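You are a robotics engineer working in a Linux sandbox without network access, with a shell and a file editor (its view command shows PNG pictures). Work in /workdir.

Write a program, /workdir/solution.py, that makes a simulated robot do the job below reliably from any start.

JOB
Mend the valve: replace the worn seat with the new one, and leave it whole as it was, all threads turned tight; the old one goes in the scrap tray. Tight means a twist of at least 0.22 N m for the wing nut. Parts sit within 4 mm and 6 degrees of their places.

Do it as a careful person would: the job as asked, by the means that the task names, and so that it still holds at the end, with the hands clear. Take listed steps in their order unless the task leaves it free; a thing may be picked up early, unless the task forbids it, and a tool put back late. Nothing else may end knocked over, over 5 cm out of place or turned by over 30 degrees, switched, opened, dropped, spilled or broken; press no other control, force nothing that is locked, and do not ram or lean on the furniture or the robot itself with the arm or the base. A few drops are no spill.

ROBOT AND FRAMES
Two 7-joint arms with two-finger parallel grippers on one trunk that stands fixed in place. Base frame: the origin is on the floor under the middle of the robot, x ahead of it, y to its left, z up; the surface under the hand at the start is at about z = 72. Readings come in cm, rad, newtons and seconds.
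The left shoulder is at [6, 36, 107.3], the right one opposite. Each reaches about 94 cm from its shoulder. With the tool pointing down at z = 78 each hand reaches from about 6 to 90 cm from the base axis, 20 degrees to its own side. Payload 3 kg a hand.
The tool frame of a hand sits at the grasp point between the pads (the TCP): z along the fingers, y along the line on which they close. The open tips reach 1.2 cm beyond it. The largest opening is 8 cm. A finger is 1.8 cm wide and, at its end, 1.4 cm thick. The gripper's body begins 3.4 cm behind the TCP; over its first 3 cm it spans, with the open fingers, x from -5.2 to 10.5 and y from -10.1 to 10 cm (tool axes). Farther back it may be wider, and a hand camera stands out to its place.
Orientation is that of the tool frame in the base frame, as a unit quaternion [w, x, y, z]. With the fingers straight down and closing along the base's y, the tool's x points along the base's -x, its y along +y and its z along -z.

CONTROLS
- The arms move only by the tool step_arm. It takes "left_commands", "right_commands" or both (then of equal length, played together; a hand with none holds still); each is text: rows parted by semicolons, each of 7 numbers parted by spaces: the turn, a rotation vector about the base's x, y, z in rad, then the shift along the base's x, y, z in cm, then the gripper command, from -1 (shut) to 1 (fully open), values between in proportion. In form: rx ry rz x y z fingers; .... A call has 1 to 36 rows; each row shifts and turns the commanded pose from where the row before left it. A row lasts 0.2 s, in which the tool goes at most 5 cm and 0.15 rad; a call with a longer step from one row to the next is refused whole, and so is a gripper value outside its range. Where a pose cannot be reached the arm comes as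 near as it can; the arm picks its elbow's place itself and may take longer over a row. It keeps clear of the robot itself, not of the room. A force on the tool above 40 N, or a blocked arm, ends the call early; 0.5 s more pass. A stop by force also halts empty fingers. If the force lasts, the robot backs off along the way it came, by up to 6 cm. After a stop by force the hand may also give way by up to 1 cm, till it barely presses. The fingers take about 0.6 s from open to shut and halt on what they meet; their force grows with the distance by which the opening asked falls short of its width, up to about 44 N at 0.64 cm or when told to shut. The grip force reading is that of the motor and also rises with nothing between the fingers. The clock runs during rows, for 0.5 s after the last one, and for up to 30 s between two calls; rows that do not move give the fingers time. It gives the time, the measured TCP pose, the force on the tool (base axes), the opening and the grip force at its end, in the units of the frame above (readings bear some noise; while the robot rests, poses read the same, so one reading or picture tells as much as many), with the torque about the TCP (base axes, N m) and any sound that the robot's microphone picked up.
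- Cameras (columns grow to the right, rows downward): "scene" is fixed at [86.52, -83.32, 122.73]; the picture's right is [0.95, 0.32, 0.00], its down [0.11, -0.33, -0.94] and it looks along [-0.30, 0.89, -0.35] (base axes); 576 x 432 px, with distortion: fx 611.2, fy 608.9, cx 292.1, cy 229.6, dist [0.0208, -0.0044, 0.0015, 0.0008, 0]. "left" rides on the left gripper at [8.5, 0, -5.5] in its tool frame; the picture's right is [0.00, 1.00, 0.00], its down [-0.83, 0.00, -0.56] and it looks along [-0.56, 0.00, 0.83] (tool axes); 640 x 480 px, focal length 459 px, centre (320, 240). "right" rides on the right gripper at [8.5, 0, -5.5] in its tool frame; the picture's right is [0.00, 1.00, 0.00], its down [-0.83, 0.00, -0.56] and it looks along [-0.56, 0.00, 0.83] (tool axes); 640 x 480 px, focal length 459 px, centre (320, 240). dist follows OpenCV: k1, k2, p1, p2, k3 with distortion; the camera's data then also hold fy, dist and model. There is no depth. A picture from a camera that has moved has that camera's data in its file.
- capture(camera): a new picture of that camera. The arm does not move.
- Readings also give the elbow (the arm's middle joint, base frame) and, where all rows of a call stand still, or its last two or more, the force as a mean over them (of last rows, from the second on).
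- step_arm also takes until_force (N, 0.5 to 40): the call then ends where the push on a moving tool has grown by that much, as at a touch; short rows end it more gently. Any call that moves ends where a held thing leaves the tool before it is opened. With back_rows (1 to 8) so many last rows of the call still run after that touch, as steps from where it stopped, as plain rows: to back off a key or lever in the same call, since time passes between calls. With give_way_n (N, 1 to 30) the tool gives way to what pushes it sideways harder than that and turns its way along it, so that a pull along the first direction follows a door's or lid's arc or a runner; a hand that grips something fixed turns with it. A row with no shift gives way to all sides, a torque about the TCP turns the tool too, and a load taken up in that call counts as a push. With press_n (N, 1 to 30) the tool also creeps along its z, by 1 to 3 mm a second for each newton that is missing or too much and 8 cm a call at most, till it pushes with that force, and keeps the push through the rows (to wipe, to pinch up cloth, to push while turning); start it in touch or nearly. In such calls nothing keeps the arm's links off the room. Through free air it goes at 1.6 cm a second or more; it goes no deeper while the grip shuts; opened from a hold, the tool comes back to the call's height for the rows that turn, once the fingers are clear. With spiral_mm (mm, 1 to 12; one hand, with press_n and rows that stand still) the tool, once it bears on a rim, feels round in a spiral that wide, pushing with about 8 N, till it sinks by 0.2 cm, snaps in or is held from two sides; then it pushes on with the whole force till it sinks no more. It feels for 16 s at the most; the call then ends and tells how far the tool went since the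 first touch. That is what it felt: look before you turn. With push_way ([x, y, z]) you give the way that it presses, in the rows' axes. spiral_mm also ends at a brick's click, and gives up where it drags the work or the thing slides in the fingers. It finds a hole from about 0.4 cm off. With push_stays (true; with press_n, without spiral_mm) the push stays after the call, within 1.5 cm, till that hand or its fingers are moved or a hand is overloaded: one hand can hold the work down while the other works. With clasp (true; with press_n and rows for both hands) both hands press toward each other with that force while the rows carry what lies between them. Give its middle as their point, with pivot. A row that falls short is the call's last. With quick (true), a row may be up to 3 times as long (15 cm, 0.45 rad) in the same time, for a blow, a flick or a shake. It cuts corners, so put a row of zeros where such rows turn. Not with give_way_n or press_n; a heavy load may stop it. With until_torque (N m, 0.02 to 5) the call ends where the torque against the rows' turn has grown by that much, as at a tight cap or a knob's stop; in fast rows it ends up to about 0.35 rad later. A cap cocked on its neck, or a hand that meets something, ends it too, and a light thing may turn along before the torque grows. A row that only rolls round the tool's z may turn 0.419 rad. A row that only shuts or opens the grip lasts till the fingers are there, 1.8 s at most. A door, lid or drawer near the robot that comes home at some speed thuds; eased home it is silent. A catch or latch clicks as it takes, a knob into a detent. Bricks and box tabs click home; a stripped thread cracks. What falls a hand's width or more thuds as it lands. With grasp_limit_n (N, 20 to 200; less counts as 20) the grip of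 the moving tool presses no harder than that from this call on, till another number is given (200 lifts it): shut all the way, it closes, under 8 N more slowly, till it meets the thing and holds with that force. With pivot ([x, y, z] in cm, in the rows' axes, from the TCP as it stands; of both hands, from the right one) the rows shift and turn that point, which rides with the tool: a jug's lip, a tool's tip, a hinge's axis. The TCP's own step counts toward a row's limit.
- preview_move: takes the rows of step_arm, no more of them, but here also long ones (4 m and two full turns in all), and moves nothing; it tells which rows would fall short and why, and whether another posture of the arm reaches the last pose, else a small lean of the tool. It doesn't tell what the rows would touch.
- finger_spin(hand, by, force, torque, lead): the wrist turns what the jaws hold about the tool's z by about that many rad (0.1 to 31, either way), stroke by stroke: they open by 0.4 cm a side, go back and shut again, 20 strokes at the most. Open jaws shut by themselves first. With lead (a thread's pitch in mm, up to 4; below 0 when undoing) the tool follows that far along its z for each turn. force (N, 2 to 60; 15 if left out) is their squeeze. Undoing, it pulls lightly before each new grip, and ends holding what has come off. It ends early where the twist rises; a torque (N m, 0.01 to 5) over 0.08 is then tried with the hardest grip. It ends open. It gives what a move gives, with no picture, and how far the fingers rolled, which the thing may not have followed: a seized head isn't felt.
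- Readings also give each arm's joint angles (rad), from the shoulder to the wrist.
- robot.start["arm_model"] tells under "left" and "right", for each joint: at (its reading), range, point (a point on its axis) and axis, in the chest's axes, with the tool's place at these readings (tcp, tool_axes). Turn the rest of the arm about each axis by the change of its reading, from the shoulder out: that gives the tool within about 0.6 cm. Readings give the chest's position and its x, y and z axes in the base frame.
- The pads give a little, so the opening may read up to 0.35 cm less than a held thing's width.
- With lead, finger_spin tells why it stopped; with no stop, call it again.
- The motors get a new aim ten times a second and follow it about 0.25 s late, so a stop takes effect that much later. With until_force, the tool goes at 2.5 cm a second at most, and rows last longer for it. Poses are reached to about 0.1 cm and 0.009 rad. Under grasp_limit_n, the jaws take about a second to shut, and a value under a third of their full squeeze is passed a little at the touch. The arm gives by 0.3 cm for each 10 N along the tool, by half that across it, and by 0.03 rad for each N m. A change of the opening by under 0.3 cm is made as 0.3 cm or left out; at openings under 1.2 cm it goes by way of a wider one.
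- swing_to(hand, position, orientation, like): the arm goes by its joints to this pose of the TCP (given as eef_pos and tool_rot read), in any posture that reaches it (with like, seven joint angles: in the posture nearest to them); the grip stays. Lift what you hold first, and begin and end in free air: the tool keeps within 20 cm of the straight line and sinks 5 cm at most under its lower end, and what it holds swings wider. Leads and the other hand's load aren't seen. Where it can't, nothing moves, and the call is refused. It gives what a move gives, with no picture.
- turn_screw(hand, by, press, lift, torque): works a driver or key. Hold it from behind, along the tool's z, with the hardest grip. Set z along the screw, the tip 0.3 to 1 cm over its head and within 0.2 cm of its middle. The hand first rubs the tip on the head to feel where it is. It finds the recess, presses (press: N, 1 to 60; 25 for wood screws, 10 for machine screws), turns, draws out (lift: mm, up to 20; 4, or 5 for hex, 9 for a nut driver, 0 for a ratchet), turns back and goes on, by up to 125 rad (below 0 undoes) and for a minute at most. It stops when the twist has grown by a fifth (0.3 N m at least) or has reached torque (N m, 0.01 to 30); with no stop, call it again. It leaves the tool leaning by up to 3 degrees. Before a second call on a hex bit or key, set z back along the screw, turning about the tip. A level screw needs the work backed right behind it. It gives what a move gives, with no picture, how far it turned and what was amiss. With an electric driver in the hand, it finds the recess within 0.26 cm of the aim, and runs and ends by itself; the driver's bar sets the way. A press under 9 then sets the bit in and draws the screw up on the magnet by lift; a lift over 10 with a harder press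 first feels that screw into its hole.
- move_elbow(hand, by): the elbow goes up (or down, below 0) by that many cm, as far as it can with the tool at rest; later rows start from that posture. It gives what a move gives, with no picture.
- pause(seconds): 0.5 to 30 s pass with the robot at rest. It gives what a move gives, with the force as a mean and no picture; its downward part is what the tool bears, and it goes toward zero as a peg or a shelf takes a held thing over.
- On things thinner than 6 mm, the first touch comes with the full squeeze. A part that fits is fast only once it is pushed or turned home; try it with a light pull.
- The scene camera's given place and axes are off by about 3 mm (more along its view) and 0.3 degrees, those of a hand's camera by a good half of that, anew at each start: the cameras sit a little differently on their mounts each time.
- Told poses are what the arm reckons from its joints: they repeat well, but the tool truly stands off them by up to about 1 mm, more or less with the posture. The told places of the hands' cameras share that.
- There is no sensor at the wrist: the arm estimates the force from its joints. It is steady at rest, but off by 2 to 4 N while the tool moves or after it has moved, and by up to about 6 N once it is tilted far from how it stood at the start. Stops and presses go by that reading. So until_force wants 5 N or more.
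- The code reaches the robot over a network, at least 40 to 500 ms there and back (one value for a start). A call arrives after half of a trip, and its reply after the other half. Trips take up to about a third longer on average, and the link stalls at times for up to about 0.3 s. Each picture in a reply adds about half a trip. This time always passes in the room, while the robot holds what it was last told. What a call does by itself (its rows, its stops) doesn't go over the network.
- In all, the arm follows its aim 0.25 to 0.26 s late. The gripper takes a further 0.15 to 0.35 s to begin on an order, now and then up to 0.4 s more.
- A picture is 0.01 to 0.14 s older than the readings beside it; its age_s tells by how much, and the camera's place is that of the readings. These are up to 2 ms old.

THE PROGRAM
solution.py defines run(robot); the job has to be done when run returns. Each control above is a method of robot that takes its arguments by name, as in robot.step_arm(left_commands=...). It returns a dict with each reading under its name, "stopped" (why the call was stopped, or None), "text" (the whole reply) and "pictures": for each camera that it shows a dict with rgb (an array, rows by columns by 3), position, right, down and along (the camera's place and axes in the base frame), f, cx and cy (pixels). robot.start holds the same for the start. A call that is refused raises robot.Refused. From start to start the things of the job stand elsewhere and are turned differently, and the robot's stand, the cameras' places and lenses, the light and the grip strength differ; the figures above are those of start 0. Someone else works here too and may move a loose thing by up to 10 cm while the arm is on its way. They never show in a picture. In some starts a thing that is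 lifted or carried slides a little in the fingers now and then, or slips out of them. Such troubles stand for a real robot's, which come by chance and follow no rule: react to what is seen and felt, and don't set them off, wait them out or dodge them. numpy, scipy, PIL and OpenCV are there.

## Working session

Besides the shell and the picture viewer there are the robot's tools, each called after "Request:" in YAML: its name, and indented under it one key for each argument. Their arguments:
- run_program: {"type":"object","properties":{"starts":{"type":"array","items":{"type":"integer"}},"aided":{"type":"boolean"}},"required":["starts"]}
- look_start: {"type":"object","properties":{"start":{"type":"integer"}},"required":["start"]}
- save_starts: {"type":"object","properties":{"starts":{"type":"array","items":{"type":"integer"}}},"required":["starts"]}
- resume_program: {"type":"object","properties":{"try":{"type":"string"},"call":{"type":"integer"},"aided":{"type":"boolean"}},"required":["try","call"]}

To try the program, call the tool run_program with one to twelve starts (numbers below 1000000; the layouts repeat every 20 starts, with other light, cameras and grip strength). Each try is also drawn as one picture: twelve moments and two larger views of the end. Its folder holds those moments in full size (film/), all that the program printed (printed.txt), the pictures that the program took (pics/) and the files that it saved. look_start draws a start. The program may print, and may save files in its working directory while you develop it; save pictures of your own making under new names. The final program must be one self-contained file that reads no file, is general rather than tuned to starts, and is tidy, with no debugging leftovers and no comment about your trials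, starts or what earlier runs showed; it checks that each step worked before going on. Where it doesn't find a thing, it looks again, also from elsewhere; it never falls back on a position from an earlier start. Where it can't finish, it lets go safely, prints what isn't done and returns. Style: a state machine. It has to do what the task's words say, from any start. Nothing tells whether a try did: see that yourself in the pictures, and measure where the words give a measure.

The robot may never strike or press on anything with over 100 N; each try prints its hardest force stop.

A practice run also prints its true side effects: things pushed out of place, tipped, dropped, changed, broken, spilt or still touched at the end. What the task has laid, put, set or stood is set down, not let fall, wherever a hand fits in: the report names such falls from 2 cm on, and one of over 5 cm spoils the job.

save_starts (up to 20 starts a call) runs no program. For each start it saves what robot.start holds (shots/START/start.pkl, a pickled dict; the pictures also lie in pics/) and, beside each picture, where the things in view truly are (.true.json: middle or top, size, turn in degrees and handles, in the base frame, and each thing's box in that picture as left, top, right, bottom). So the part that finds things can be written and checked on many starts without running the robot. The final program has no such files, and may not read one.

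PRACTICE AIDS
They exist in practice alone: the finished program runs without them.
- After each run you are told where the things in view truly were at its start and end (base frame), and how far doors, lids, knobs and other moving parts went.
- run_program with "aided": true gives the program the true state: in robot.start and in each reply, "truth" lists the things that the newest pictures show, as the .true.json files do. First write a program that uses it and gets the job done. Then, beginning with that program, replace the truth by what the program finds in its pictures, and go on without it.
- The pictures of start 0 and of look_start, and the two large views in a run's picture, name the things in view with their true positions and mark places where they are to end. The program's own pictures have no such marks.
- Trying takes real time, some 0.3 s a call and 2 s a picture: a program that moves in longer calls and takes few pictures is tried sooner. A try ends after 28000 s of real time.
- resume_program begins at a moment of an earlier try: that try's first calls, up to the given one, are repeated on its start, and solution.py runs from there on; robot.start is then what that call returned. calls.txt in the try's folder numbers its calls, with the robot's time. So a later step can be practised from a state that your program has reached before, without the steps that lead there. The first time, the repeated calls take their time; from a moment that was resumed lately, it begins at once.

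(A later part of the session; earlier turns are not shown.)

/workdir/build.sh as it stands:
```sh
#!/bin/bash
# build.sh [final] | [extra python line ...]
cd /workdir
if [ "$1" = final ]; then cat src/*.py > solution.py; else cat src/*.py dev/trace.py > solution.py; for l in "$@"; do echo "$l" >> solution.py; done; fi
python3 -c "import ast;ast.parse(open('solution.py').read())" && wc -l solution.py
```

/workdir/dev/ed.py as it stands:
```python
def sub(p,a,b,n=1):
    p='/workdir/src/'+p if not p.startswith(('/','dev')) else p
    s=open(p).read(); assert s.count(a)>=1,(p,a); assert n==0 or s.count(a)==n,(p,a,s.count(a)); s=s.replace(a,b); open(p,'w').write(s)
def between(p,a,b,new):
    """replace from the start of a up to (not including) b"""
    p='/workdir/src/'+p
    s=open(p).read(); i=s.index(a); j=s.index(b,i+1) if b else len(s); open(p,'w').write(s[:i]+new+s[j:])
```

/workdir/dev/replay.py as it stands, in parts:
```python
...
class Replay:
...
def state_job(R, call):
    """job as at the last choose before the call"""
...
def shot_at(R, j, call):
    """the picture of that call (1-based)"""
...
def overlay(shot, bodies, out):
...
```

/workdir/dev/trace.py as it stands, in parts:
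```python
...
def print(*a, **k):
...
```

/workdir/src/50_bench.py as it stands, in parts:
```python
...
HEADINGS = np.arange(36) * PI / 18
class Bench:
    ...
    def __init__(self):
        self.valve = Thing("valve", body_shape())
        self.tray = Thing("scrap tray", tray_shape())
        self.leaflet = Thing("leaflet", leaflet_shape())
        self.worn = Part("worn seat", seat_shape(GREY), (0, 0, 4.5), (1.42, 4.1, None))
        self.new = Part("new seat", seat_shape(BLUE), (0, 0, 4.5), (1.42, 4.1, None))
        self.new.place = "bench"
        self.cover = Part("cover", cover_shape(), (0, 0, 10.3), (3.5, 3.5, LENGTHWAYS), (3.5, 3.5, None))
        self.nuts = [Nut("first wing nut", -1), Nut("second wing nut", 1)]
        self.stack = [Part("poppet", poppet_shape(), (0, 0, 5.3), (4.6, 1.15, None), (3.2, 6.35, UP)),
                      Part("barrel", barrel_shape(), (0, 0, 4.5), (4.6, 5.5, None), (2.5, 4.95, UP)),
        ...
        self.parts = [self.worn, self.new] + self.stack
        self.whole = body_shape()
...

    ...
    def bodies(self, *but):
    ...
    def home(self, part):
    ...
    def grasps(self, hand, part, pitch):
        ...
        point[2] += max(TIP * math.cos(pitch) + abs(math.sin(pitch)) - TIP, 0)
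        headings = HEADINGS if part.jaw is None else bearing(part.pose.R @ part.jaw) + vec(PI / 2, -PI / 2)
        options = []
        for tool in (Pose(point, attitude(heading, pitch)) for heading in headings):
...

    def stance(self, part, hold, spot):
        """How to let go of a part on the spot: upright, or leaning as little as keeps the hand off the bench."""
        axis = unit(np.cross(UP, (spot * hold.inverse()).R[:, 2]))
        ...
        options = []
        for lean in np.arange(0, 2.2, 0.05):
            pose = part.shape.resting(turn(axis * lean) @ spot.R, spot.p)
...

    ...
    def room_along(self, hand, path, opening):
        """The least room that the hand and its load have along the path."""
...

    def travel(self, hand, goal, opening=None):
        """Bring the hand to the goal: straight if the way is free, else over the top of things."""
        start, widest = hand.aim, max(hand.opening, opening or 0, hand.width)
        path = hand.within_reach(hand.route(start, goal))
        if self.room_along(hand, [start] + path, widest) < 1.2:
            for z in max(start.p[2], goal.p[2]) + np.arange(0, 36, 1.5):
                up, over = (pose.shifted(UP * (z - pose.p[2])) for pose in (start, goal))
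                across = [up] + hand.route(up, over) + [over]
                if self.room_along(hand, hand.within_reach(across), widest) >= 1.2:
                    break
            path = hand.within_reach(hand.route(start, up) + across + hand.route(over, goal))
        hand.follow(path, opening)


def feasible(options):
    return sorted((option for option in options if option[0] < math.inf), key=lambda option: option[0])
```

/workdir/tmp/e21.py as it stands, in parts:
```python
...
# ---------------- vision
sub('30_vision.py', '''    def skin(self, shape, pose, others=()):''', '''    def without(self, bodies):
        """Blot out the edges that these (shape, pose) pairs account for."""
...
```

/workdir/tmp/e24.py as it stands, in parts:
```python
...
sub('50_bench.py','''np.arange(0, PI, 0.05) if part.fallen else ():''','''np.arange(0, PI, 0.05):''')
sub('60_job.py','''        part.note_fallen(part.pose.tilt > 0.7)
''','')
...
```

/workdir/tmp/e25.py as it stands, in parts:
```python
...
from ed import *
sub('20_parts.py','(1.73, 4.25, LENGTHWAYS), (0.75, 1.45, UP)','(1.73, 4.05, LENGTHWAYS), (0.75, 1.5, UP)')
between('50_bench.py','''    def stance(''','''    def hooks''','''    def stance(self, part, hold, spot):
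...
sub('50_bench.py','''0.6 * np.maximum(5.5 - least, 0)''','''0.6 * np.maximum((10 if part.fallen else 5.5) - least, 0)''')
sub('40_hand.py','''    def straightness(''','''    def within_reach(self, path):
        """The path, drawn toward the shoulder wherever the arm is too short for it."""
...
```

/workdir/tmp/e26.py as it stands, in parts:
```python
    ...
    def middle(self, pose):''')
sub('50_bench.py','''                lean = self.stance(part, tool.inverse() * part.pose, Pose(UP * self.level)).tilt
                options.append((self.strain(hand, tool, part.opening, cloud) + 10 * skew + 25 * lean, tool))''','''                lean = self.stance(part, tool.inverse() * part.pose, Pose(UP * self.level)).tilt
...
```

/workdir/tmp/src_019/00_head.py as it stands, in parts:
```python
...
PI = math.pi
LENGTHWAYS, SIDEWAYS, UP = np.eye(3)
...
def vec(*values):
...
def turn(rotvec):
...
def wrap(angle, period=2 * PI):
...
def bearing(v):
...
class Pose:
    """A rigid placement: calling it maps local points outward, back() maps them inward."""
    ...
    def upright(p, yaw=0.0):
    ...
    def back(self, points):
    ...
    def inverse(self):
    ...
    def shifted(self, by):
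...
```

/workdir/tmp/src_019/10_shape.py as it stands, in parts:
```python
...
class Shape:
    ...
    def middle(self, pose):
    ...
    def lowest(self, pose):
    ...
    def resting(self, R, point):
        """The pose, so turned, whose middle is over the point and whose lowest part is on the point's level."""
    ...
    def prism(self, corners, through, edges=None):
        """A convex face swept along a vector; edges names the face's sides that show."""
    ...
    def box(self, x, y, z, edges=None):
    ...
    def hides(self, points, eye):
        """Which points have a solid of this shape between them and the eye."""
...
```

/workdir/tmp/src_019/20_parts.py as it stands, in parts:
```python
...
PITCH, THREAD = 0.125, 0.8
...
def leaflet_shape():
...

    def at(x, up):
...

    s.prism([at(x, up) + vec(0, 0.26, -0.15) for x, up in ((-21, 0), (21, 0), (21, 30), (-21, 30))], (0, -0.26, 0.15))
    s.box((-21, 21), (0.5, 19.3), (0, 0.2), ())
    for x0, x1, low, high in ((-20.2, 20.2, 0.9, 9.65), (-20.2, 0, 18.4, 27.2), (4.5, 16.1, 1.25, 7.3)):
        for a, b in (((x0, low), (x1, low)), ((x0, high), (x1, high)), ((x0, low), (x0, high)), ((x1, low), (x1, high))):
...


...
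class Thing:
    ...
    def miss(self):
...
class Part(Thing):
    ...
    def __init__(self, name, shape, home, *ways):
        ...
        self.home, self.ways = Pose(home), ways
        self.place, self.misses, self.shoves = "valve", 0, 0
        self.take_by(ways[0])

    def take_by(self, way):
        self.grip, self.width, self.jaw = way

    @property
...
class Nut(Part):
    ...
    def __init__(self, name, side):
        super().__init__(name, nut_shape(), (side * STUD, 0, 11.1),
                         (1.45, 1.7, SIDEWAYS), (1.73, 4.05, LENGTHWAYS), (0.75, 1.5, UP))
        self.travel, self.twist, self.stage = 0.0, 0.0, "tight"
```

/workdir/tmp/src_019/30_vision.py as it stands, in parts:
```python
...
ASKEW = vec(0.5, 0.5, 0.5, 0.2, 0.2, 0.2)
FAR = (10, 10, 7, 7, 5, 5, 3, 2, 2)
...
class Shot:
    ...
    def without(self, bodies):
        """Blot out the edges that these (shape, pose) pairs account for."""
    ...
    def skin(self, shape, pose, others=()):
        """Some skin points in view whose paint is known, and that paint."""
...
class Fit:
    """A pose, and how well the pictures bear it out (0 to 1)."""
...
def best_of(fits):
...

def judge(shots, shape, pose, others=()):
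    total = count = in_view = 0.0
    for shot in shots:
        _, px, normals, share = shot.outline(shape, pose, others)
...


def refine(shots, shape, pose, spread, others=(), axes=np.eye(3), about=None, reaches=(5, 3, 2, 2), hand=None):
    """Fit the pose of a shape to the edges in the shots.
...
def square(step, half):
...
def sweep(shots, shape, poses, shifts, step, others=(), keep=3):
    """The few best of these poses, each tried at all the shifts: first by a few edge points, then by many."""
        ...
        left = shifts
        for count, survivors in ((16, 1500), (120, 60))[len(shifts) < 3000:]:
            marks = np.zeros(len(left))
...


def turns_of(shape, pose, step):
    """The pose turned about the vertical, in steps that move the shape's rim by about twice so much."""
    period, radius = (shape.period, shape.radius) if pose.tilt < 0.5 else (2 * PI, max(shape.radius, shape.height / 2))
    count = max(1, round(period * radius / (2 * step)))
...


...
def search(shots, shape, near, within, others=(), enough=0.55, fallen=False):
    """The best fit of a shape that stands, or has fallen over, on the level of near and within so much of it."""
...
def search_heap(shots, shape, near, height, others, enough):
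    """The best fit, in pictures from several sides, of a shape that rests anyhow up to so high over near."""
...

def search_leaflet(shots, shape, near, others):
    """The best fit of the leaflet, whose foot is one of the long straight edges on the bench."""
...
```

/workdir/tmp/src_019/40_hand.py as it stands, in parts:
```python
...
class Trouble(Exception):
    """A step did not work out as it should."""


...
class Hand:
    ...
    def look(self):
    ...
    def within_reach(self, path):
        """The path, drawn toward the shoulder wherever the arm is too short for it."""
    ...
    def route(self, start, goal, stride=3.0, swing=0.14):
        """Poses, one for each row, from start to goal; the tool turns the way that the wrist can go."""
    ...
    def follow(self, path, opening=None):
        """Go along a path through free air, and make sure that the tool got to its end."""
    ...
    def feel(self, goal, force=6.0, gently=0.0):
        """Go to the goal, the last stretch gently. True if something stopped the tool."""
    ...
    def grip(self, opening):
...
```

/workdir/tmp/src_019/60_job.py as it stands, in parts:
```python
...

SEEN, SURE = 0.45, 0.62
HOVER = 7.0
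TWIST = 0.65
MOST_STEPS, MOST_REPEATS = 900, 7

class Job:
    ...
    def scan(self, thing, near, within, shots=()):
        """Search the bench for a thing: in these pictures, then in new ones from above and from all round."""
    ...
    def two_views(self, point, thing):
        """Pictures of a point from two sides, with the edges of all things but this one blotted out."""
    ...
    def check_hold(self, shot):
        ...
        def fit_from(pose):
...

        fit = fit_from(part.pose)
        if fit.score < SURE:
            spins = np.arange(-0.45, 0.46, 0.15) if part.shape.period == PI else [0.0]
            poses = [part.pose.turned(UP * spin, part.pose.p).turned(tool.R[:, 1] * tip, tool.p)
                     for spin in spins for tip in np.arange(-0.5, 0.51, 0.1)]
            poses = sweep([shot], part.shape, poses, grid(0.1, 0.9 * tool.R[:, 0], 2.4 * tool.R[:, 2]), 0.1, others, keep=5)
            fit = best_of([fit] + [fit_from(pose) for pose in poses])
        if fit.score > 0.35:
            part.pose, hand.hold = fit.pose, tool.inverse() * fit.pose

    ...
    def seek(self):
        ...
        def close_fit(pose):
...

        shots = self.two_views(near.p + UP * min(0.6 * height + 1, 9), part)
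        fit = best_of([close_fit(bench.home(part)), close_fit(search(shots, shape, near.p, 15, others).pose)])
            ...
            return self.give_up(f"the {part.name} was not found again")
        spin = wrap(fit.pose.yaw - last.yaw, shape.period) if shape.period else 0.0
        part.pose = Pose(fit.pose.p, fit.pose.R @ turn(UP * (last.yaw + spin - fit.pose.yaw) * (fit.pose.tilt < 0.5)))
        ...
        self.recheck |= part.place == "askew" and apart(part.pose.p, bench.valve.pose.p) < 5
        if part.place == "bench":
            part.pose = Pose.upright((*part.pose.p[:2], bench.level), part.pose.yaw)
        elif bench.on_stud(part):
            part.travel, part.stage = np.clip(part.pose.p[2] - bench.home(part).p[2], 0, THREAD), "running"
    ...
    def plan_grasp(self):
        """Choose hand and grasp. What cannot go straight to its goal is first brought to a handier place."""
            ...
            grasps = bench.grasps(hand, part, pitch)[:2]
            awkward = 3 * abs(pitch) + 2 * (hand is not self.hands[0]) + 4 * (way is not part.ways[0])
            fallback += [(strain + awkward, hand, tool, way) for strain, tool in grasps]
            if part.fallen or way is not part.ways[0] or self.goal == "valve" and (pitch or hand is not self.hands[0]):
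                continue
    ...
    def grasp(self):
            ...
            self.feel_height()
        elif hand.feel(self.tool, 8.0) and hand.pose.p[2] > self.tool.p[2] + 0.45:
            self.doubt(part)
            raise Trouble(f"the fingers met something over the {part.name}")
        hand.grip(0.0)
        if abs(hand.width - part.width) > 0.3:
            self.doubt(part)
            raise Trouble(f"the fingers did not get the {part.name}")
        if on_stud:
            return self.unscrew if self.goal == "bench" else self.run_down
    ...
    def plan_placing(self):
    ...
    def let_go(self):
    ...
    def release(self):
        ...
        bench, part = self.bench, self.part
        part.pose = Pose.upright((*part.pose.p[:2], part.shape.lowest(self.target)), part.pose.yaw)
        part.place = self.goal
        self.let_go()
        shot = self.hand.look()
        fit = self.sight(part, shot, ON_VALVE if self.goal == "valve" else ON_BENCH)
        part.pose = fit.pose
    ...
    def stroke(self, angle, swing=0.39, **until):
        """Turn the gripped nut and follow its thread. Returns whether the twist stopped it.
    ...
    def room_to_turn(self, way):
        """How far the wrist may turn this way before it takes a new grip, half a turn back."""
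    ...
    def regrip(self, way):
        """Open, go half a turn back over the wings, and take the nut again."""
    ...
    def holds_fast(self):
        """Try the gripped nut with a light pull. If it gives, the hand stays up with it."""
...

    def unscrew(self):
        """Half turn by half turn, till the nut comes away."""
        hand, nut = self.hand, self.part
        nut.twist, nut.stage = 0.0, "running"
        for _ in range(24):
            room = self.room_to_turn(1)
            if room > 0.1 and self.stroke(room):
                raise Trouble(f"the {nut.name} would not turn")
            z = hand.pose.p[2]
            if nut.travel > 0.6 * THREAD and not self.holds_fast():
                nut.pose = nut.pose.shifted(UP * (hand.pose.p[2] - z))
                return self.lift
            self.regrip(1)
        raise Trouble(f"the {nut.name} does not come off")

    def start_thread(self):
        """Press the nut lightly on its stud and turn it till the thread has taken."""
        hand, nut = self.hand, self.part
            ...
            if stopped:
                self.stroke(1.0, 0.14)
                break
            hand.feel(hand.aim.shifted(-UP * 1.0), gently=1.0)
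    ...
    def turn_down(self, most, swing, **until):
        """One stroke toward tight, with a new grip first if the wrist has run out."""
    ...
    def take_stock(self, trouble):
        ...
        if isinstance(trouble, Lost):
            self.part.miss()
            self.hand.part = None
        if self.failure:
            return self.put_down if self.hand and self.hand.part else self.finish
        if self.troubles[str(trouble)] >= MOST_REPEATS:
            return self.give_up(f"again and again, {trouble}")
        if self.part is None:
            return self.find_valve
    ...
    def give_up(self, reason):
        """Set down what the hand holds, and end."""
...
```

View /workdir/tmp/m.jpg

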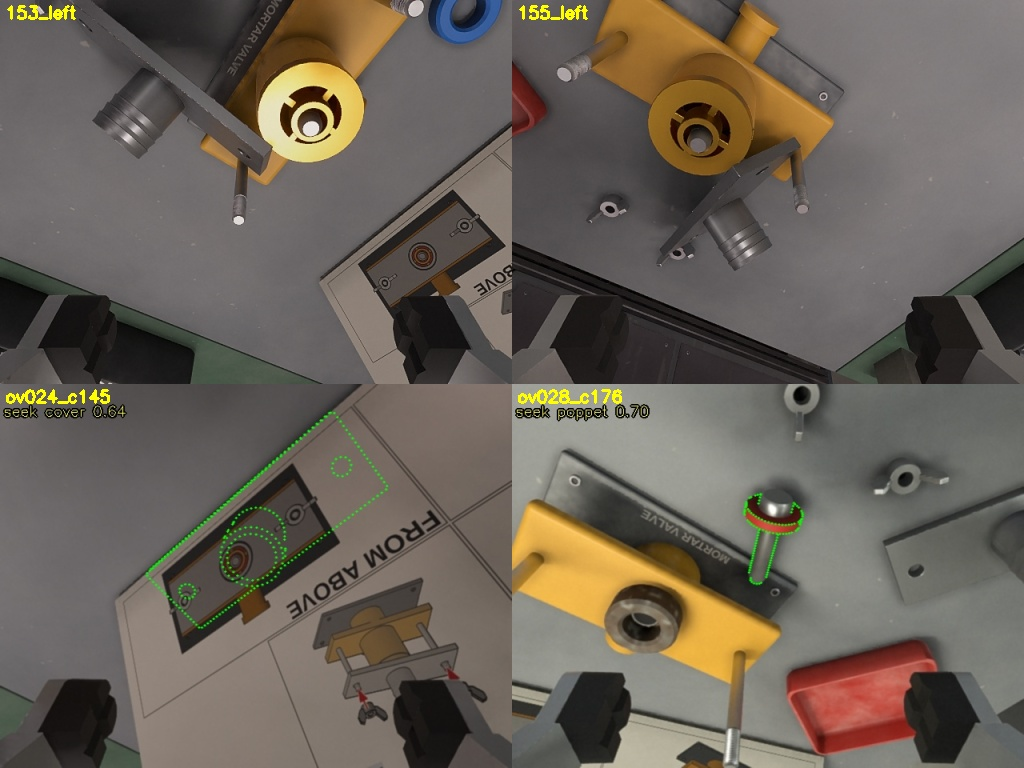

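```bash
cd /workdir && python3 - <<'E'
import sys; sys.path.insert(0,'dev')
from ed import *
# --- parts
sub('20_parts.py', "    s.box((-21, 21), (0.5, 19.3), (0, 0.2), ())\n", "    s.prism([(-21, 0.3, 0), (-21, 19.3, 0), (-21, 15.3, 25.9)], (42, 0, 0), ())\n")
sub('20_parts.py', "(1.45, 1.7, SIDEWAYS), (1.73, 4.05, LENGTHWAYS), (0.75, 1.5, UP))", "(1.45, 1.7, SIDEWAYS), (1.73, 4.05, None), (0.75, 1.5, UP))")
sub('20_parts.py', """        self.place, self.misses, self.shoves = "valve", 0, 0
        self.take_by(ways[0])

    def take_by(self, way):
        self.grip, self.width, self.jaw = way
""", """        self.place, self.misses, self.shoves, self.dropped = "valve", 0, 0, False
        self.take_by(ways[0])

    def take_by(self, way):
        self.grip, self.width, self.jaw = way
        self.makeshift = way is not self.ways[0]
""")
sub('50_bench.py', "(4.6, 1.15, None), (3.2, 6.35, UP)),", "(4.6, 1.15, None), (2.9, 1.15, None), (1.1, 3.35, None),\n                           (3.2, 6.35, UP)),")
# --- vision
sub('30_vision.py', '''def judge(shots, shape, pose, others=()):
    total = count = in_view = 0.0
''', '''def buried(shape, pose, others):
    """Whether much of the shape would be inside the other bodies."""
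    points = pose(shape.skin[::len(shape.skin) // 60 + 1])
    return np.any([other.hides(at.back(points), at.back(points + 0.001)) for other, at in others], 0).mean() > 0.4


def judge(shots, shape, pose, others=()):
    if buried(shape, pose, others):
        return Fit(pose)
    total = count = in_view = 0.0
''')
sub('30_vision.py', '''def search_leaflet(''', '''def search_propped(shots, shape, near, others):
    """The best fit, in pictures from several sides, of a shape that rests on the level of near at any slant."""
    step = 0.24 + 0.015 * shape.radius
    slopes = np.arange(0, 1.3, 2.8 * step / shape.radius) if shape.period == PI else [0.0]
    rolls = np.arange(-PI * (shape.period == PI), PI, 2.4 * step / max(shape.skin[:, 1].max(), shape.height / 2))
    slants = [shape.resting(turn((0, slope, 0)) @ turn((roll, 0, 0)), near) for slope in slopes for roll in rolls]
    poses = [pose for slant in slants if 0.2 < slant.tilt < 2.0 or shape.radius < 4 for pose in turns_of(shape, slant, step)]
    return best_of(refine(shots, shape, pose, ASKEW, others, reaches=FAR)
                   for pose in sweep(shots, shape, poses, square(step, 6 + 0.4 * shape.radius), step, keep=30))


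def search_leaflet(''')
sub('30_vision.py', "if pose.tilt < 0.5 else (2 * PI,", "if pose.tilt < 0.2 else (2 * PI,")
sub('30_vision.py', "[len(shifts) < 3000:]:", "[len(shifts) * len(poses) < 100000:]:")
# --- bench
sub('50_bench.py', "        headings = HEADINGS if part.jaw is None else bearing(part.pose.R @ part.jaw) + vec(PI / 2, -PI / 2)\n",
"""        if part.jaw is None:
            headings = bearing(part.pose.R[:, 2]) * part.fallen + HEADINGS
        else:
            headings = bearing(part.pose.R @ part.jaw) + vec(PI / 2, -PI / 2)
""")
sub('50_bench.py', '''upright, or leaning as little as keeps the hand off the bench."""''', '''as nearly upright as keeps the hand off the bench, or else lying."""''')
sub('50_bench.py', "for lean in np.arange(0, 2.2, 0.05):", "for lean in [*np.arange(0, part.shape.steady, 0.05), *sorted(part.shape.tumbles)]:")
between('50_bench.py', "    def travel(", "def feasible(", '''    def travel(self, hand, goal, opening=None):
        """Bring the hand to the goal: straight if the way is free, else over the top of things and down behind them."""
        start, widest = hand.aim, max(hand.opening, opening or 0, hand.width)

        def path(*stops):
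            return hand.within_reach([tool for a, b in zip(stops, stops[1:]) for tool in hand.route(a, b)])

        def free(a, b):
            return self.room_along(hand, hand.within_reach([a]) + path(a, b), widest) >= 1.2

        if free(start, goal):
            return hand.follow(path(start, goal), opening)
        for z in max(start.p[2], goal.p[2]) + np.arange(0, 36, 1.5):
            up, over = (pose.shifted(UP * (z - pose.p[2])) for pose in (start, goal))
            if free(up, over):
                break
        brink = next((tool for tool in hand.route(up, over) if free(tool, goal)), over)
        hand.follow(path(start, up, brink, goal), opening)


''')
# --- job
sub('60_job.py', "SEEN, SURE = 0.45, 0.62", "SEEN, LIKELY, SURE = 0.45, 0.53, 0.62")
sub('60_job.py', """            fit = best_of([fit] + [fit_from(pose) for pose in poses])
        if fit.score > 0.35:
""", """            fit = max([fit] + [fit_from(pose) for pose in poses], key=merit)
        if merit(fit) > 0.35:
""")
sub('60_job.py', """        fit = fit_from(part.pose)
        if fit.score < SURE:
            spins = np.arange(-0.45, 0.46, 0.15) if part.shape.period == PI else [0.0]
""", """        def merit(fit):
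            return fit.score - 0.12 * min(np.linalg.norm(fit.pose.p - part.pose.p), 1.0)

        fit = fit_from(part.pose)
        if fit.score < SURE:
            spins = 0.15 * np.arange(*(-10, 11) if part.makeshift else (-3, 4)) if part.shape.period == PI else [0.0]
""")
between('60_job.py', "        shots = self.two_views(near.p + UP * min(", "        spin = wrap(fit.pose.yaw - last.yaw", '''        def fits():
            nonlocal shots
            yield best_of([close_fit(bench.home(part)), close_fit(search(shots, shape, near.p, 15, others).pose)])
            yield search_heap(shots, shape, near, height, others, LIKELY)
            yield search_propped(shots, shape, near.p, others)
            far = self.scan(part, near.p, 35)
            if far.score > 0.3:
                shots = self.two_views(shape.middle(far.pose), part)
                yield close_fit(far.pose)
                yield search_propped(shots, shape, vec(*shape.middle(far.pose)[:2], bench.level), others)

        shots, fit = self.two_views(near.p + UP * min(0.6 * height + 1, 9), part), Fit()
        for other in fits():
            fit = best_of([fit, other])
            if fit.score > LIKELY:
                break
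        if fit.score < SEEN:
            raise Missing(f"the {part.name} was not found again")
''')
sub('40_hand.py', '''    """A step did not work out as it should."""
''', '''    """A step did not work out as it should. After so many tries, it is given up."""

    tries = 7


class Missing(Trouble):
    """A long search has come to nothing."""

    tries = 2
''')
sub('60_job.py', "MOST_STEPS, MOST_REPEATS = 900, 7", "MOST_STEPS = 900")
sub('60_job.py', """        if self.troubles[str(trouble)] >= MOST_REPEATS:
            return self.give_up(f"again and again, {trouble}")
""", """        if self.troubles[str(trouble)] >= getattr(trouble, "tries", Trouble.tries):
            return self.give_up(str(trouble))
        if isinstance(trouble, Missing):
            return self.choose
""")
sub('60_job.py', """            self.part.miss()
            self.hand.part = None
""", """            self.part.miss()
            self.hand.part, self.part.dropped = None, True
""")
sub('60_job.py', """        if part.place == "bench":
            part.pose = Pose.upright((*part.pose.p[:2], bench.level), part.pose.yaw)
""", """        if part.place == "tray" and part.dropped and self.plan_grasp():
            part.place = "askew"
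        elif part.place == "bench":
            part.pose = Pose.upright((*part.pose.p[:2], bench.level), part.pose.yaw)
""")
sub('60_job.py', """            awkward = 3 * abs(pitch) + 2 * (hand is not self.hands[0]) + 4 * (way is not part.ways[0])
""", """            awkward = 3 * abs(pitch) + 2 * (hand is not self.hands[0]) + 4 * part.makeshift
""")
sub('60_job.py', "if part.fallen or way is not part.ways[0] or", "if part.fallen or part.makeshift or")
sub('60_job.py', "hand.feel(self.tool, 8.0) and hand.pose.p[2] > self.tool.p[2] + 0.45", "hand.feel(self.tool, 8.0 + 4.0 * part.fallen) and hand.pose.p[2] > self.tool.p[2] + 0.45")
sub('60_job.py', """        hand.grip(0.0)
        if abs(hand.width - part.width) > 0.3:
""", """        hand.grip(0.0)
        if part.makeshift and 0.2 < hand.width < part.width + 0.6:
            part.width = hand.width
        if abs(hand.width - part.width) > 0.3:
""")
sub('60_job.py', """        part.pose = Pose.upright((*part.pose.p[:2], part.shape.lowest(self.target)), part.pose.yaw)
        part.place = self.goal
        self.let_go()
        shot = self.hand.look()
""", """        part.place, part.dropped = self.goal, False
        self.let_go()
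        if self.target.tilt > part.shape.steady:
            part.miss()
            return self.choose
        part.pose = Pose.upright((*part.pose.p[:2], part.shape.lowest(self.target)), part.pose.yaw)
        shot = self.hand.look()
""")
between('60_job.py', "    def unscrew(self):", "    def start_thread(", '''    def unscrew(self):
        """Half turn by half turn, till the nut comes away. If it jams, it is first turned back a little."""
        hand, nut = self.hand, self.part
        limit = {} if nut.stage == "tight" else {"until_torque": 0.45}
        nut.twist, nut.stage = 0.0, "running"
        for _ in range(24):
            z = hand.pose.p[2]
            if nut.travel > 0.6 * THREAD and not self.holds_fast():
                nut.pose = nut.pose.shifted(UP * (hand.pose.p[2] - z))
                return self.lift
            if self.room_to_turn(1) < 0.1:
                self.regrip(1)
            if self.stroke(self.room_to_turn(1), 0.14 if limit else 0.39, **limit):
                self.turn_down(PI, 0.14, until_torque=0.45)
        raise Trouble(f"the {nut.name} does not come off")

''')
sub('60_job.py', "                self.stroke(1.0, 0.14)\n", "                self.stroke(1.0, 0.14, until_torque=0.45)\n")
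E
./build.sh "$(python3 dev/res.py 019_start10 84)" "STOP_IF=lambda s,st: s.part is s.bench.cover or _T['calls']>60"
```

```text
2113 solution.pyresume at 84
```

Request:
resume_program:
  try: "019_start10"
  call: 84
  aided: true

```text
start 10: the program ran to its end; ended at 447 s after 66 calls; force stops 0; side effects: cv nut0 is still touched; picture: runs/020_start10/film.png
truly, at the start (base frame, cm): new seat middle [70.3, -23.0, 72.8], turned 147.0 degrees; valve barrel middle [70.6, -4.2, 79.0], turned -45.0 degrees; stem guide middle [70.6, -4.2, 82.0], turned -45.0 degrees; outlet cover middle [70.6, -4.2, 84.9], turned -45.0 degrees; wing nut middle [66.0, 0.5, 84.3], turned -45.0 degrees; wing nut middle [75.3, -8.8, 84.3], turned -45.0 degrees; scrap top [56.6, 4.9, 72.4], turned -175.0 degrees; leaflet middle [84.6, 15.3, 85.3], turned -45.0 degrees; scrap tray middle [56.6, 4.9, 73.2], turned -175.0 degrees
truly, at the end (base frame, cm): new seat middle [70.3, -23.0, 72.8], turned 147.0 degrees; valve barrel middle [70.6, -4.2, 79.0], turned -45.0 degrees; stem guide middle [70.6, -4.2, 82.0], turned -45.0 degrees; outlet cover middle [70.6, -4.2, 84.9], turned -45.0 degrees; wing nut middle [66.0, 0.5, 85.5], turned 4.0 degrees; wing nut middle [59.6, -15.8, 73.2], turned -8.0 degrees; scrap top [56.6, 4.9, 72.4], turned -175.0 degrees; scrap tray middle [56.6, 4.9, 73.2], turned -175.0 degrees; leaflet middle [84.6, 15.3, 85.3], turned -45.0 degrees
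cpu 8 s, clock 447, calls 66, troubles 1 [c66]
```

```bash
cd /workdir && cut -c1-170 runs/020_start10/trace.txt | sed -n 1,75p
```

```text
== c0 t0 choose  
== c0 t0 locate second wing nut bench
      c1 t284 r n21  p[75.34,-8.81,92.36] err[0.03,-0.05,0.03] roll-1.14 w3.10 F[1,0,0] M0.04
    sight c2 second wing nut 0.74 [75.3,-8.77,83.85] yaw1 tilt0.0 d[-0.01,-0.0,-0.04] [([66.0,0.5,84.3],-45.0,0),([75.3,-8.8,85.1],1.0,0)]
      c3 t285 r n1  p[75.35,-8.85,92.28] err[0.04,-0.09,-0.05] roll-1.14 w3.10 F[1,0,0] M0.06
== c3 t285 grasp second wing nut bench
      c4 t289 r n15 f8 p[75.4,-8.79,85.41] err[0.09,-0.03,0.08] roll-1.13 w3.10 F[-1,-1,1] M0.05
      c5 t290 r n2  p[75.39,-8.77,85.43] err[0.08,-0.01,0.1] roll-1.13 w1.70 F[-1,0,1] M0.05
== c5 t290 unscrew second wing nut bench
      c6 t292 r n2  p[75.37,-8.8,85.83] err[0.06,-0.04,0.05] roll-1.13 w1.70 F[-1,0,0] M-0.01
== c6 t292 lift second wing nut bench
      ! 7 ['stopped in row 6 (right hand): the held thing left the tool; the commanded pose is now the measured one']
      c8 t295 r n6 f30 p[75.36,-8.8,88.36] err[0.05,-0.04,0.08] roll-1.13 w0.00 F[1,-1,0] M-0.16
Trouble: the second wing nut slipped out of the fingers.
== c8 t295 draw_back second wing nut bench
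      c9 t298 r n9 f15 p[75.4,-8.78,92.38] err[0.09,-0.02,0.1] roll-1.13 w0.00 F[0,-1,-1] M-0.08
      c10 t300 r n2  p[75.38,-8.78,92.32] err[0.07,-0.02,0.04] roll-1.13 w8.00 F[0,-1,-1] M-0.07
== c10 t300 choose second wing nut bench
== c10 t300 seek second wing nut bench
      c11 t301 r n2  p[72.69,-8.96,95.56] err[0.04,-0.1,0.02] roll-1.14 w8.00 F[-1,0,1] M-0.21
      c13 t305 r n12  p[75.35,-11.47,95.55] err[-0.01,-0.02,0.01] roll0.48 w8.00 F[0,0,1] M-0.06
    search c14 2 shots 0.39 [83.8,-9.02,72.04] yaw-2 tilt0.0
Found: second wing nut askew [75.19,-8.81,83.88] yaw-9 tilt0.0 uvz[6.6,-0.0,11.8] cpu8 [75.2,-8.8,85.2] [([66.0,0.5,84.3],-45.0,0),([75.3,-8.8,85.1],-9.0,0)]
    seek score 0.58
== c14 t305 choose second wing nut bench
== c14 t305 locate second wing nut bench
      c15 t316 r n13  p[75.17,-8.82,92.31] err[-0.02,-0.01,-0.02] roll-1.32 w3.10 F[1,-1,0] M-0.05
    sight c16 second wing nut 0.72 [75.23,-8.76,83.94] yaw-9 tilt0.0 d[0.04,0.05,0.05] [([66.0,0.5,84.3],-45.0,0),([75.3,-8.8,85.1],-9.0,0)]
      c17 t318 r n1  p[75.22,-8.8,92.34] err[0.03,0.01,0.01] roll-1.32 w3.10 F[1,0,2] M-0.04
== c17 t318 grasp second wing nut bench
      c18 t322 r n15 f8 p[75.23,-8.82,85.24] err[0.04,-0.01,-0.09] roll-1.32 w3.10 F[1,0,0] M0.04
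      c19 t323 r n2  p[75.23,-8.76,85.28] err[0.04,0.05,-0.05] roll-1.32 w1.70 F[2,2,0] M0.09
== c19 t323 unscrew second wing nut bench
      c20 t325 r n2  p[75.21,-8.8,85.71] err[0.02,0.01,-0.07] roll-1.32 w1.70 F[1,1,-1] M0.08
== c20 t325 lift second wing nut bench
      c21 t327 r n6 f30 p[75.22,-8.82,88.24] err[0.03,-0.01,-0.04] roll-1.32 w1.70 F[0,0,-2] M0.01
== c21 t327 carry second wing nut bench
      c22 t330 r n9  p[59.62,-15.78,80.34] err[0.06,-0.02,-0.1] roll-1.30 w1.70 F[0,1,1] M-0.17
    hold c23 second wing nut 0.65 [-0.05,-0.01,1.36] d[-0.07,-0.01,-0.04] rot[0.3,1.4,0.9] [([66.0,0.5,84.3],-45.0,0),([59.7,-15.8,80.2],-9.0,0)]
    clutter 1
      c24 t331 r n1  p[59.44,-15.75,80.49] err[-0.02,-0.01,0.09] roll-1.30 w1.70 F[-1,0,0] M-0.16
== c24 t331 set_down second wing nut bench
      c25 t337 r n30 f6 p[59.55,-15.77,73.43] err[0.09,-0.03,0.0] roll-1.30 w1.70 F[1,1,-1] M-0.08 STOP
== c25 t337 release second wing nut bench
      c26 t338 r n2  p[59.55,-15.77,73.42] err[0.09,-0.03,-0.01] roll-1.30 w3.10 F[1,1,0] M-0.08
      c27 t340 r n5 f15 p[59.54,-15.8,75.48] err[0.08,-0.06,0.05] roll-1.29 w3.10 F[-1,1,1] M-0.13
      c28 t341 r n2  p[59.5,-15.74,80.36] err[0.04,0.0,-0.07] roll-1.29 w3.10 F[0,0,0] M-0.06
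    sight c29 second wing nut 0.71 [59.58,-15.78,72.03] yaw-8 tilt0.0 d[-0.06,0.01,-0.01] [([66.0,0.5,84.3],-45.0,0),([59.6,-15.8,73.2],-8.0,0)]
== c29 t341 choose second wing nut bench
== c29 t341 locate first wing nut bench
      c30 t344 r n7  p[65.93,0.54,91.64] err[0.05,-0.01,0.05] roll-2.11 w3.10 F[1,0,1] M-0.11
    sight c31 first wing nut 0.74 [65.91,0.55,83.17] yaw-44 tilt0.0 d[0.02,-0.0,0.03] [([66.0,0.5,84.3],-45.0,0),([59.6,-15.8,73.2],-8.0,0)]
      c32 t345 r n1  p[65.93,0.54,91.64] err[0.05,-0.01,0.05] roll-2.11 w3.10 F[0,0,0] M-0.13
== c32 t345 grasp first wing nut bench
      c33 t349 r n15 f8 p[65.93,0.52,84.53] err[0.05,-0.03,-0.06] roll-2.11 w3.10 F[1,0,1] M0.01
      c34 t351 r n2  p[65.96,0.57,84.54] err[0.08,0.02,-0.05] roll-2.11 w1.70 F[2,1,1] M0.03
== c34 t351 unscrew first wing nut bench
      c35 t354 r n11  p[65.98,0.55,84.64] err[0.1,-0.0,-0.03] roll1.97 w1.70 F[2,-2,0] M-0.01
      c36 t358 r n15  p[65.95,0.56,84.69] err[0.02,0.0,0.02] roll-1.17 w1.70 F[1,-1,0] M0.08
      c37 t361 r n9  p[65.99,0.57,84.76] err[0.07,0.01,0.02] roll1.97 w1.70 F[0,1,0] M0.10
      c38 t366 r n15  p[66.01,0.58,84.71] err[0.06,0.02,-0.02] roll-1.17 w1.70 F[2,-1,0] M0.10
      c39 t368 r n9  p[65.94,0.57,84.77] err[0.02,0.02,-0.01] roll1.97 w1.70 F[-2,0,2] M0.02
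      c40 t373 r n15  p[65.95,0.58,84.87] err[-0.01,0.01,0.07] roll-1.18 w1.70 F[1,1,1] M-0.02
      c41 t375 r n9  p[66.01,0.56,84.93] err[0.04,-0.0,0.03] roll1.97 w1.70 F[0,0,2] M-0.01
      c42 t380 r n15  p[65.92,0.57,84.85] err[-0.05,0.0,-0.01] roll-1.17 w1.70 F[-1,0,1] M-0.09
      c43 t383 r n9  p[66.01,0.57,84.94] err[0.01,0.0,0.02] roll1.97 w1.70 F[1,1,-2] M0.04
      c44 t388 r n15  p[65.98,0.58,85.08] err[0.01,0.01,0.16] roll-1.16 w1.70 F[0,-3,0] M-0.14
      c45 t390 r n9  p[65.98,0.55,85.14] err[0.02,-0.01,0.08] roll1.98 w1.70 F[2,-1,1] M-0.03
      c46 t396 r n15  p[65.95,0.56,85.1] err[-0.02,-0.01,0.12] roll-1.17 w1.70 F[-2,-3,3] M-0.01
      c47 t399 r n9  p[66.02,0.55,85.17] err[0.03,-0.02,0.07] roll1.97 w1.70 F[2,-1,1] M0.03
      c48 t403 r n15  p[65.92,0.56,85.02] err[-0.06,-0.0,-0.03] roll-1.17 w1.70 F[2,0,-1] M-0.01
      c49 t406 r n9  p[66.01,0.56,85.13] err[0.0,-0.0,0.03] roll1.97 w1.70 F[2,1,1] M-0.05
      c50 t407 r n2  p[66.01,0.56,85.13] err[0.0,-0.0,-0.42] roll1.97 w1.70 F[4,3,-8] M-0.06
      c51 t408 r n1  p[66.0,0.56,85.12] err[-0.01,-0.0,0.02] roll1.97 w1.70 F[2,1,1] M-0.07
      c52 t413 r n15  p[65.93,0.57,85.12] err[-0.04,0.01,0.01] roll-1.17 w1.70 F[1,-2,1] M0.08
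```

```bash
cd /workdir && cat > tmp/t1.py <<'E'
import sys,time; sys.path.insert(0,'dev')
exec(open('dev/replay.py').read())
R=Replay('019_start9'); j=state_job(R,121); b=j.bench; part=b.cover; part.pose=None
shots=[shot_at(R,j,c).without(b.bodies(part)) for c in (123,125)]
near=b.valve.pose((3.1,-0.1,0))
t=time.process_time()
f=search_propped(shots,part.shape,near,b.bodies())
print(f.score,f.pose.p,f.pose.tilt,part.shape.middle(f.pose),time.process_time()-t)
cv2.imwrite('tmp/m.jpg',np.hstack([overlay(s,[(part.shape,f.pose)],None) for s in shots])[::1])
part.pose=f.pose; part.place='askew'; j.part=part; j.goal='bench'
t=time.process_time(); p=j.plan_grasp(); print(p and (p[0].side,p[1].p,p[1].tilt,part.grip,part.jaw),time.process_time()-t)
part.pose=None
shots=[shot_at(R,j,c).without(b.bodies(part)) for c in (143,145)]
print(judge(shots,part.shape,Pose.upright((68.18,61.86,72.03),PI),b.bodies()).score)
E
python3 tmp/t1.py
```

```text
0.6718815143767699 [67.09124228 34.95976827 77.33403236] 1.0060317829857977 [69.22182998 34.42671518 78.7255964 ] 501.126900279
('left', array([69.9593411 , 34.24219681, 79.3822402 ]), 2.941592653589794, 3.5, None) 0.1885116149999817
0.0
```

```bash
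cd /workdir && python3 - <<'E'
import sys; sys.path.insert(0,'dev')
from ed import *
sub('30_vision.py', "for count, survivors in ((16, 1500), (120, 60))[len(shifts) * len(poses) < 100000:]:", "for count, survivors in ((16, min(len(shifts) // 20, 1500)), (120, 40))[len(shifts) * len(poses) < 100000:]:")
E
python3 tmp/t1.py
cat > tmp/t2.py <<'E'
import sys,time; sys.path.insert(0,'dev')
exec(open('dev/replay.py').read())
for run,call,name in (('019_start18',176,'poppet'),('019_start19',293,'poppet'),('019_start8',None,'nut'),('019_start15',None,'nut')):
    R=Replay(run)
    if call is None:
        l=[x for x in open(R.d+'trace.txt') if 'make_room' in x][0].split(); call=int(l[1][1:]); name=' '.join(l[4:-1])
    j=state_job(R,call); b=j.bench; part=[p for p in b.parts if p.name==name][0]; j.part=part; j.goal='bench'
    t=time.process_time(); p=j.plan_grasp(); print(run,call,name,np.round(b.valve.pose.back(part.pose.p),1),round(part.pose.tilt,2),p and (p[0].side,np.round(p[1].p,1),round(PI-p[1].tilt,2),part.grip,part.jaw),round(time.process_time()-t,1))
    if p:
        h=j.hand=p[0]; h.part=part; h.hold=p[1].inverse()*part.pose; h.aim=p[1]
        tg=j.plan_placing(); print('   ->',np.round(b.valve.pose.back(tg.p),1),round(tg.tilt,2),round(PI-(tg*h.hold.inverse()).tilt,2))
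E
python3 tmp/t2.py
```

```text
0.6718815143767699 [67.09124228 34.95976827 77.33403236] 1.0060317829857977 [69.22182998 34.42671518 78.7255964 ] 155.555647202
('left', array([69.9593411 , 34.24219681, 79.3822402 ]), 2.941592653589794, 3.5, None) 0.19515401999998971
0.0
019_start18 176 poppet [-3.  -9.7  1.8] 1.66 ('left', array([62.8, -6.2, 73.6]), 0.0, 2.9, None) 0.9
   -> [ -3.1 -19.7   0.8] 0.85 0.81
019_start19 293 poppet [-12.2   5.3   1.8] 1.67 ('right', array([66.4,  0.3, 73.9]), 0.2, 1.1, None) 0.9
   -> [-28.  -16.8   2. ] 1.8 0.07
019_start8 261 poppet [-16.4 -13.7   2.1] 1.9 ('left', array([41.3, -9.8, 74.2]), 0.75, 1.1, None) 0.7
   -> [-23.4 -17.2   0.7] 0.85 0.34
019_start15 342 first wing nut [ 2.4 -8.3  0. ] 0.0 ('right', array([ 63. , -15.4,  74.1]), 0.35, 1.73, None) 0.7
   -> [  9.5 -14.5   0. ] 0.0 0.35
```

```bash
cd /workdir && ./build.sh "DROPS=dict(p=0.35, seed=2)"
```

```text
2112 solution.py
```

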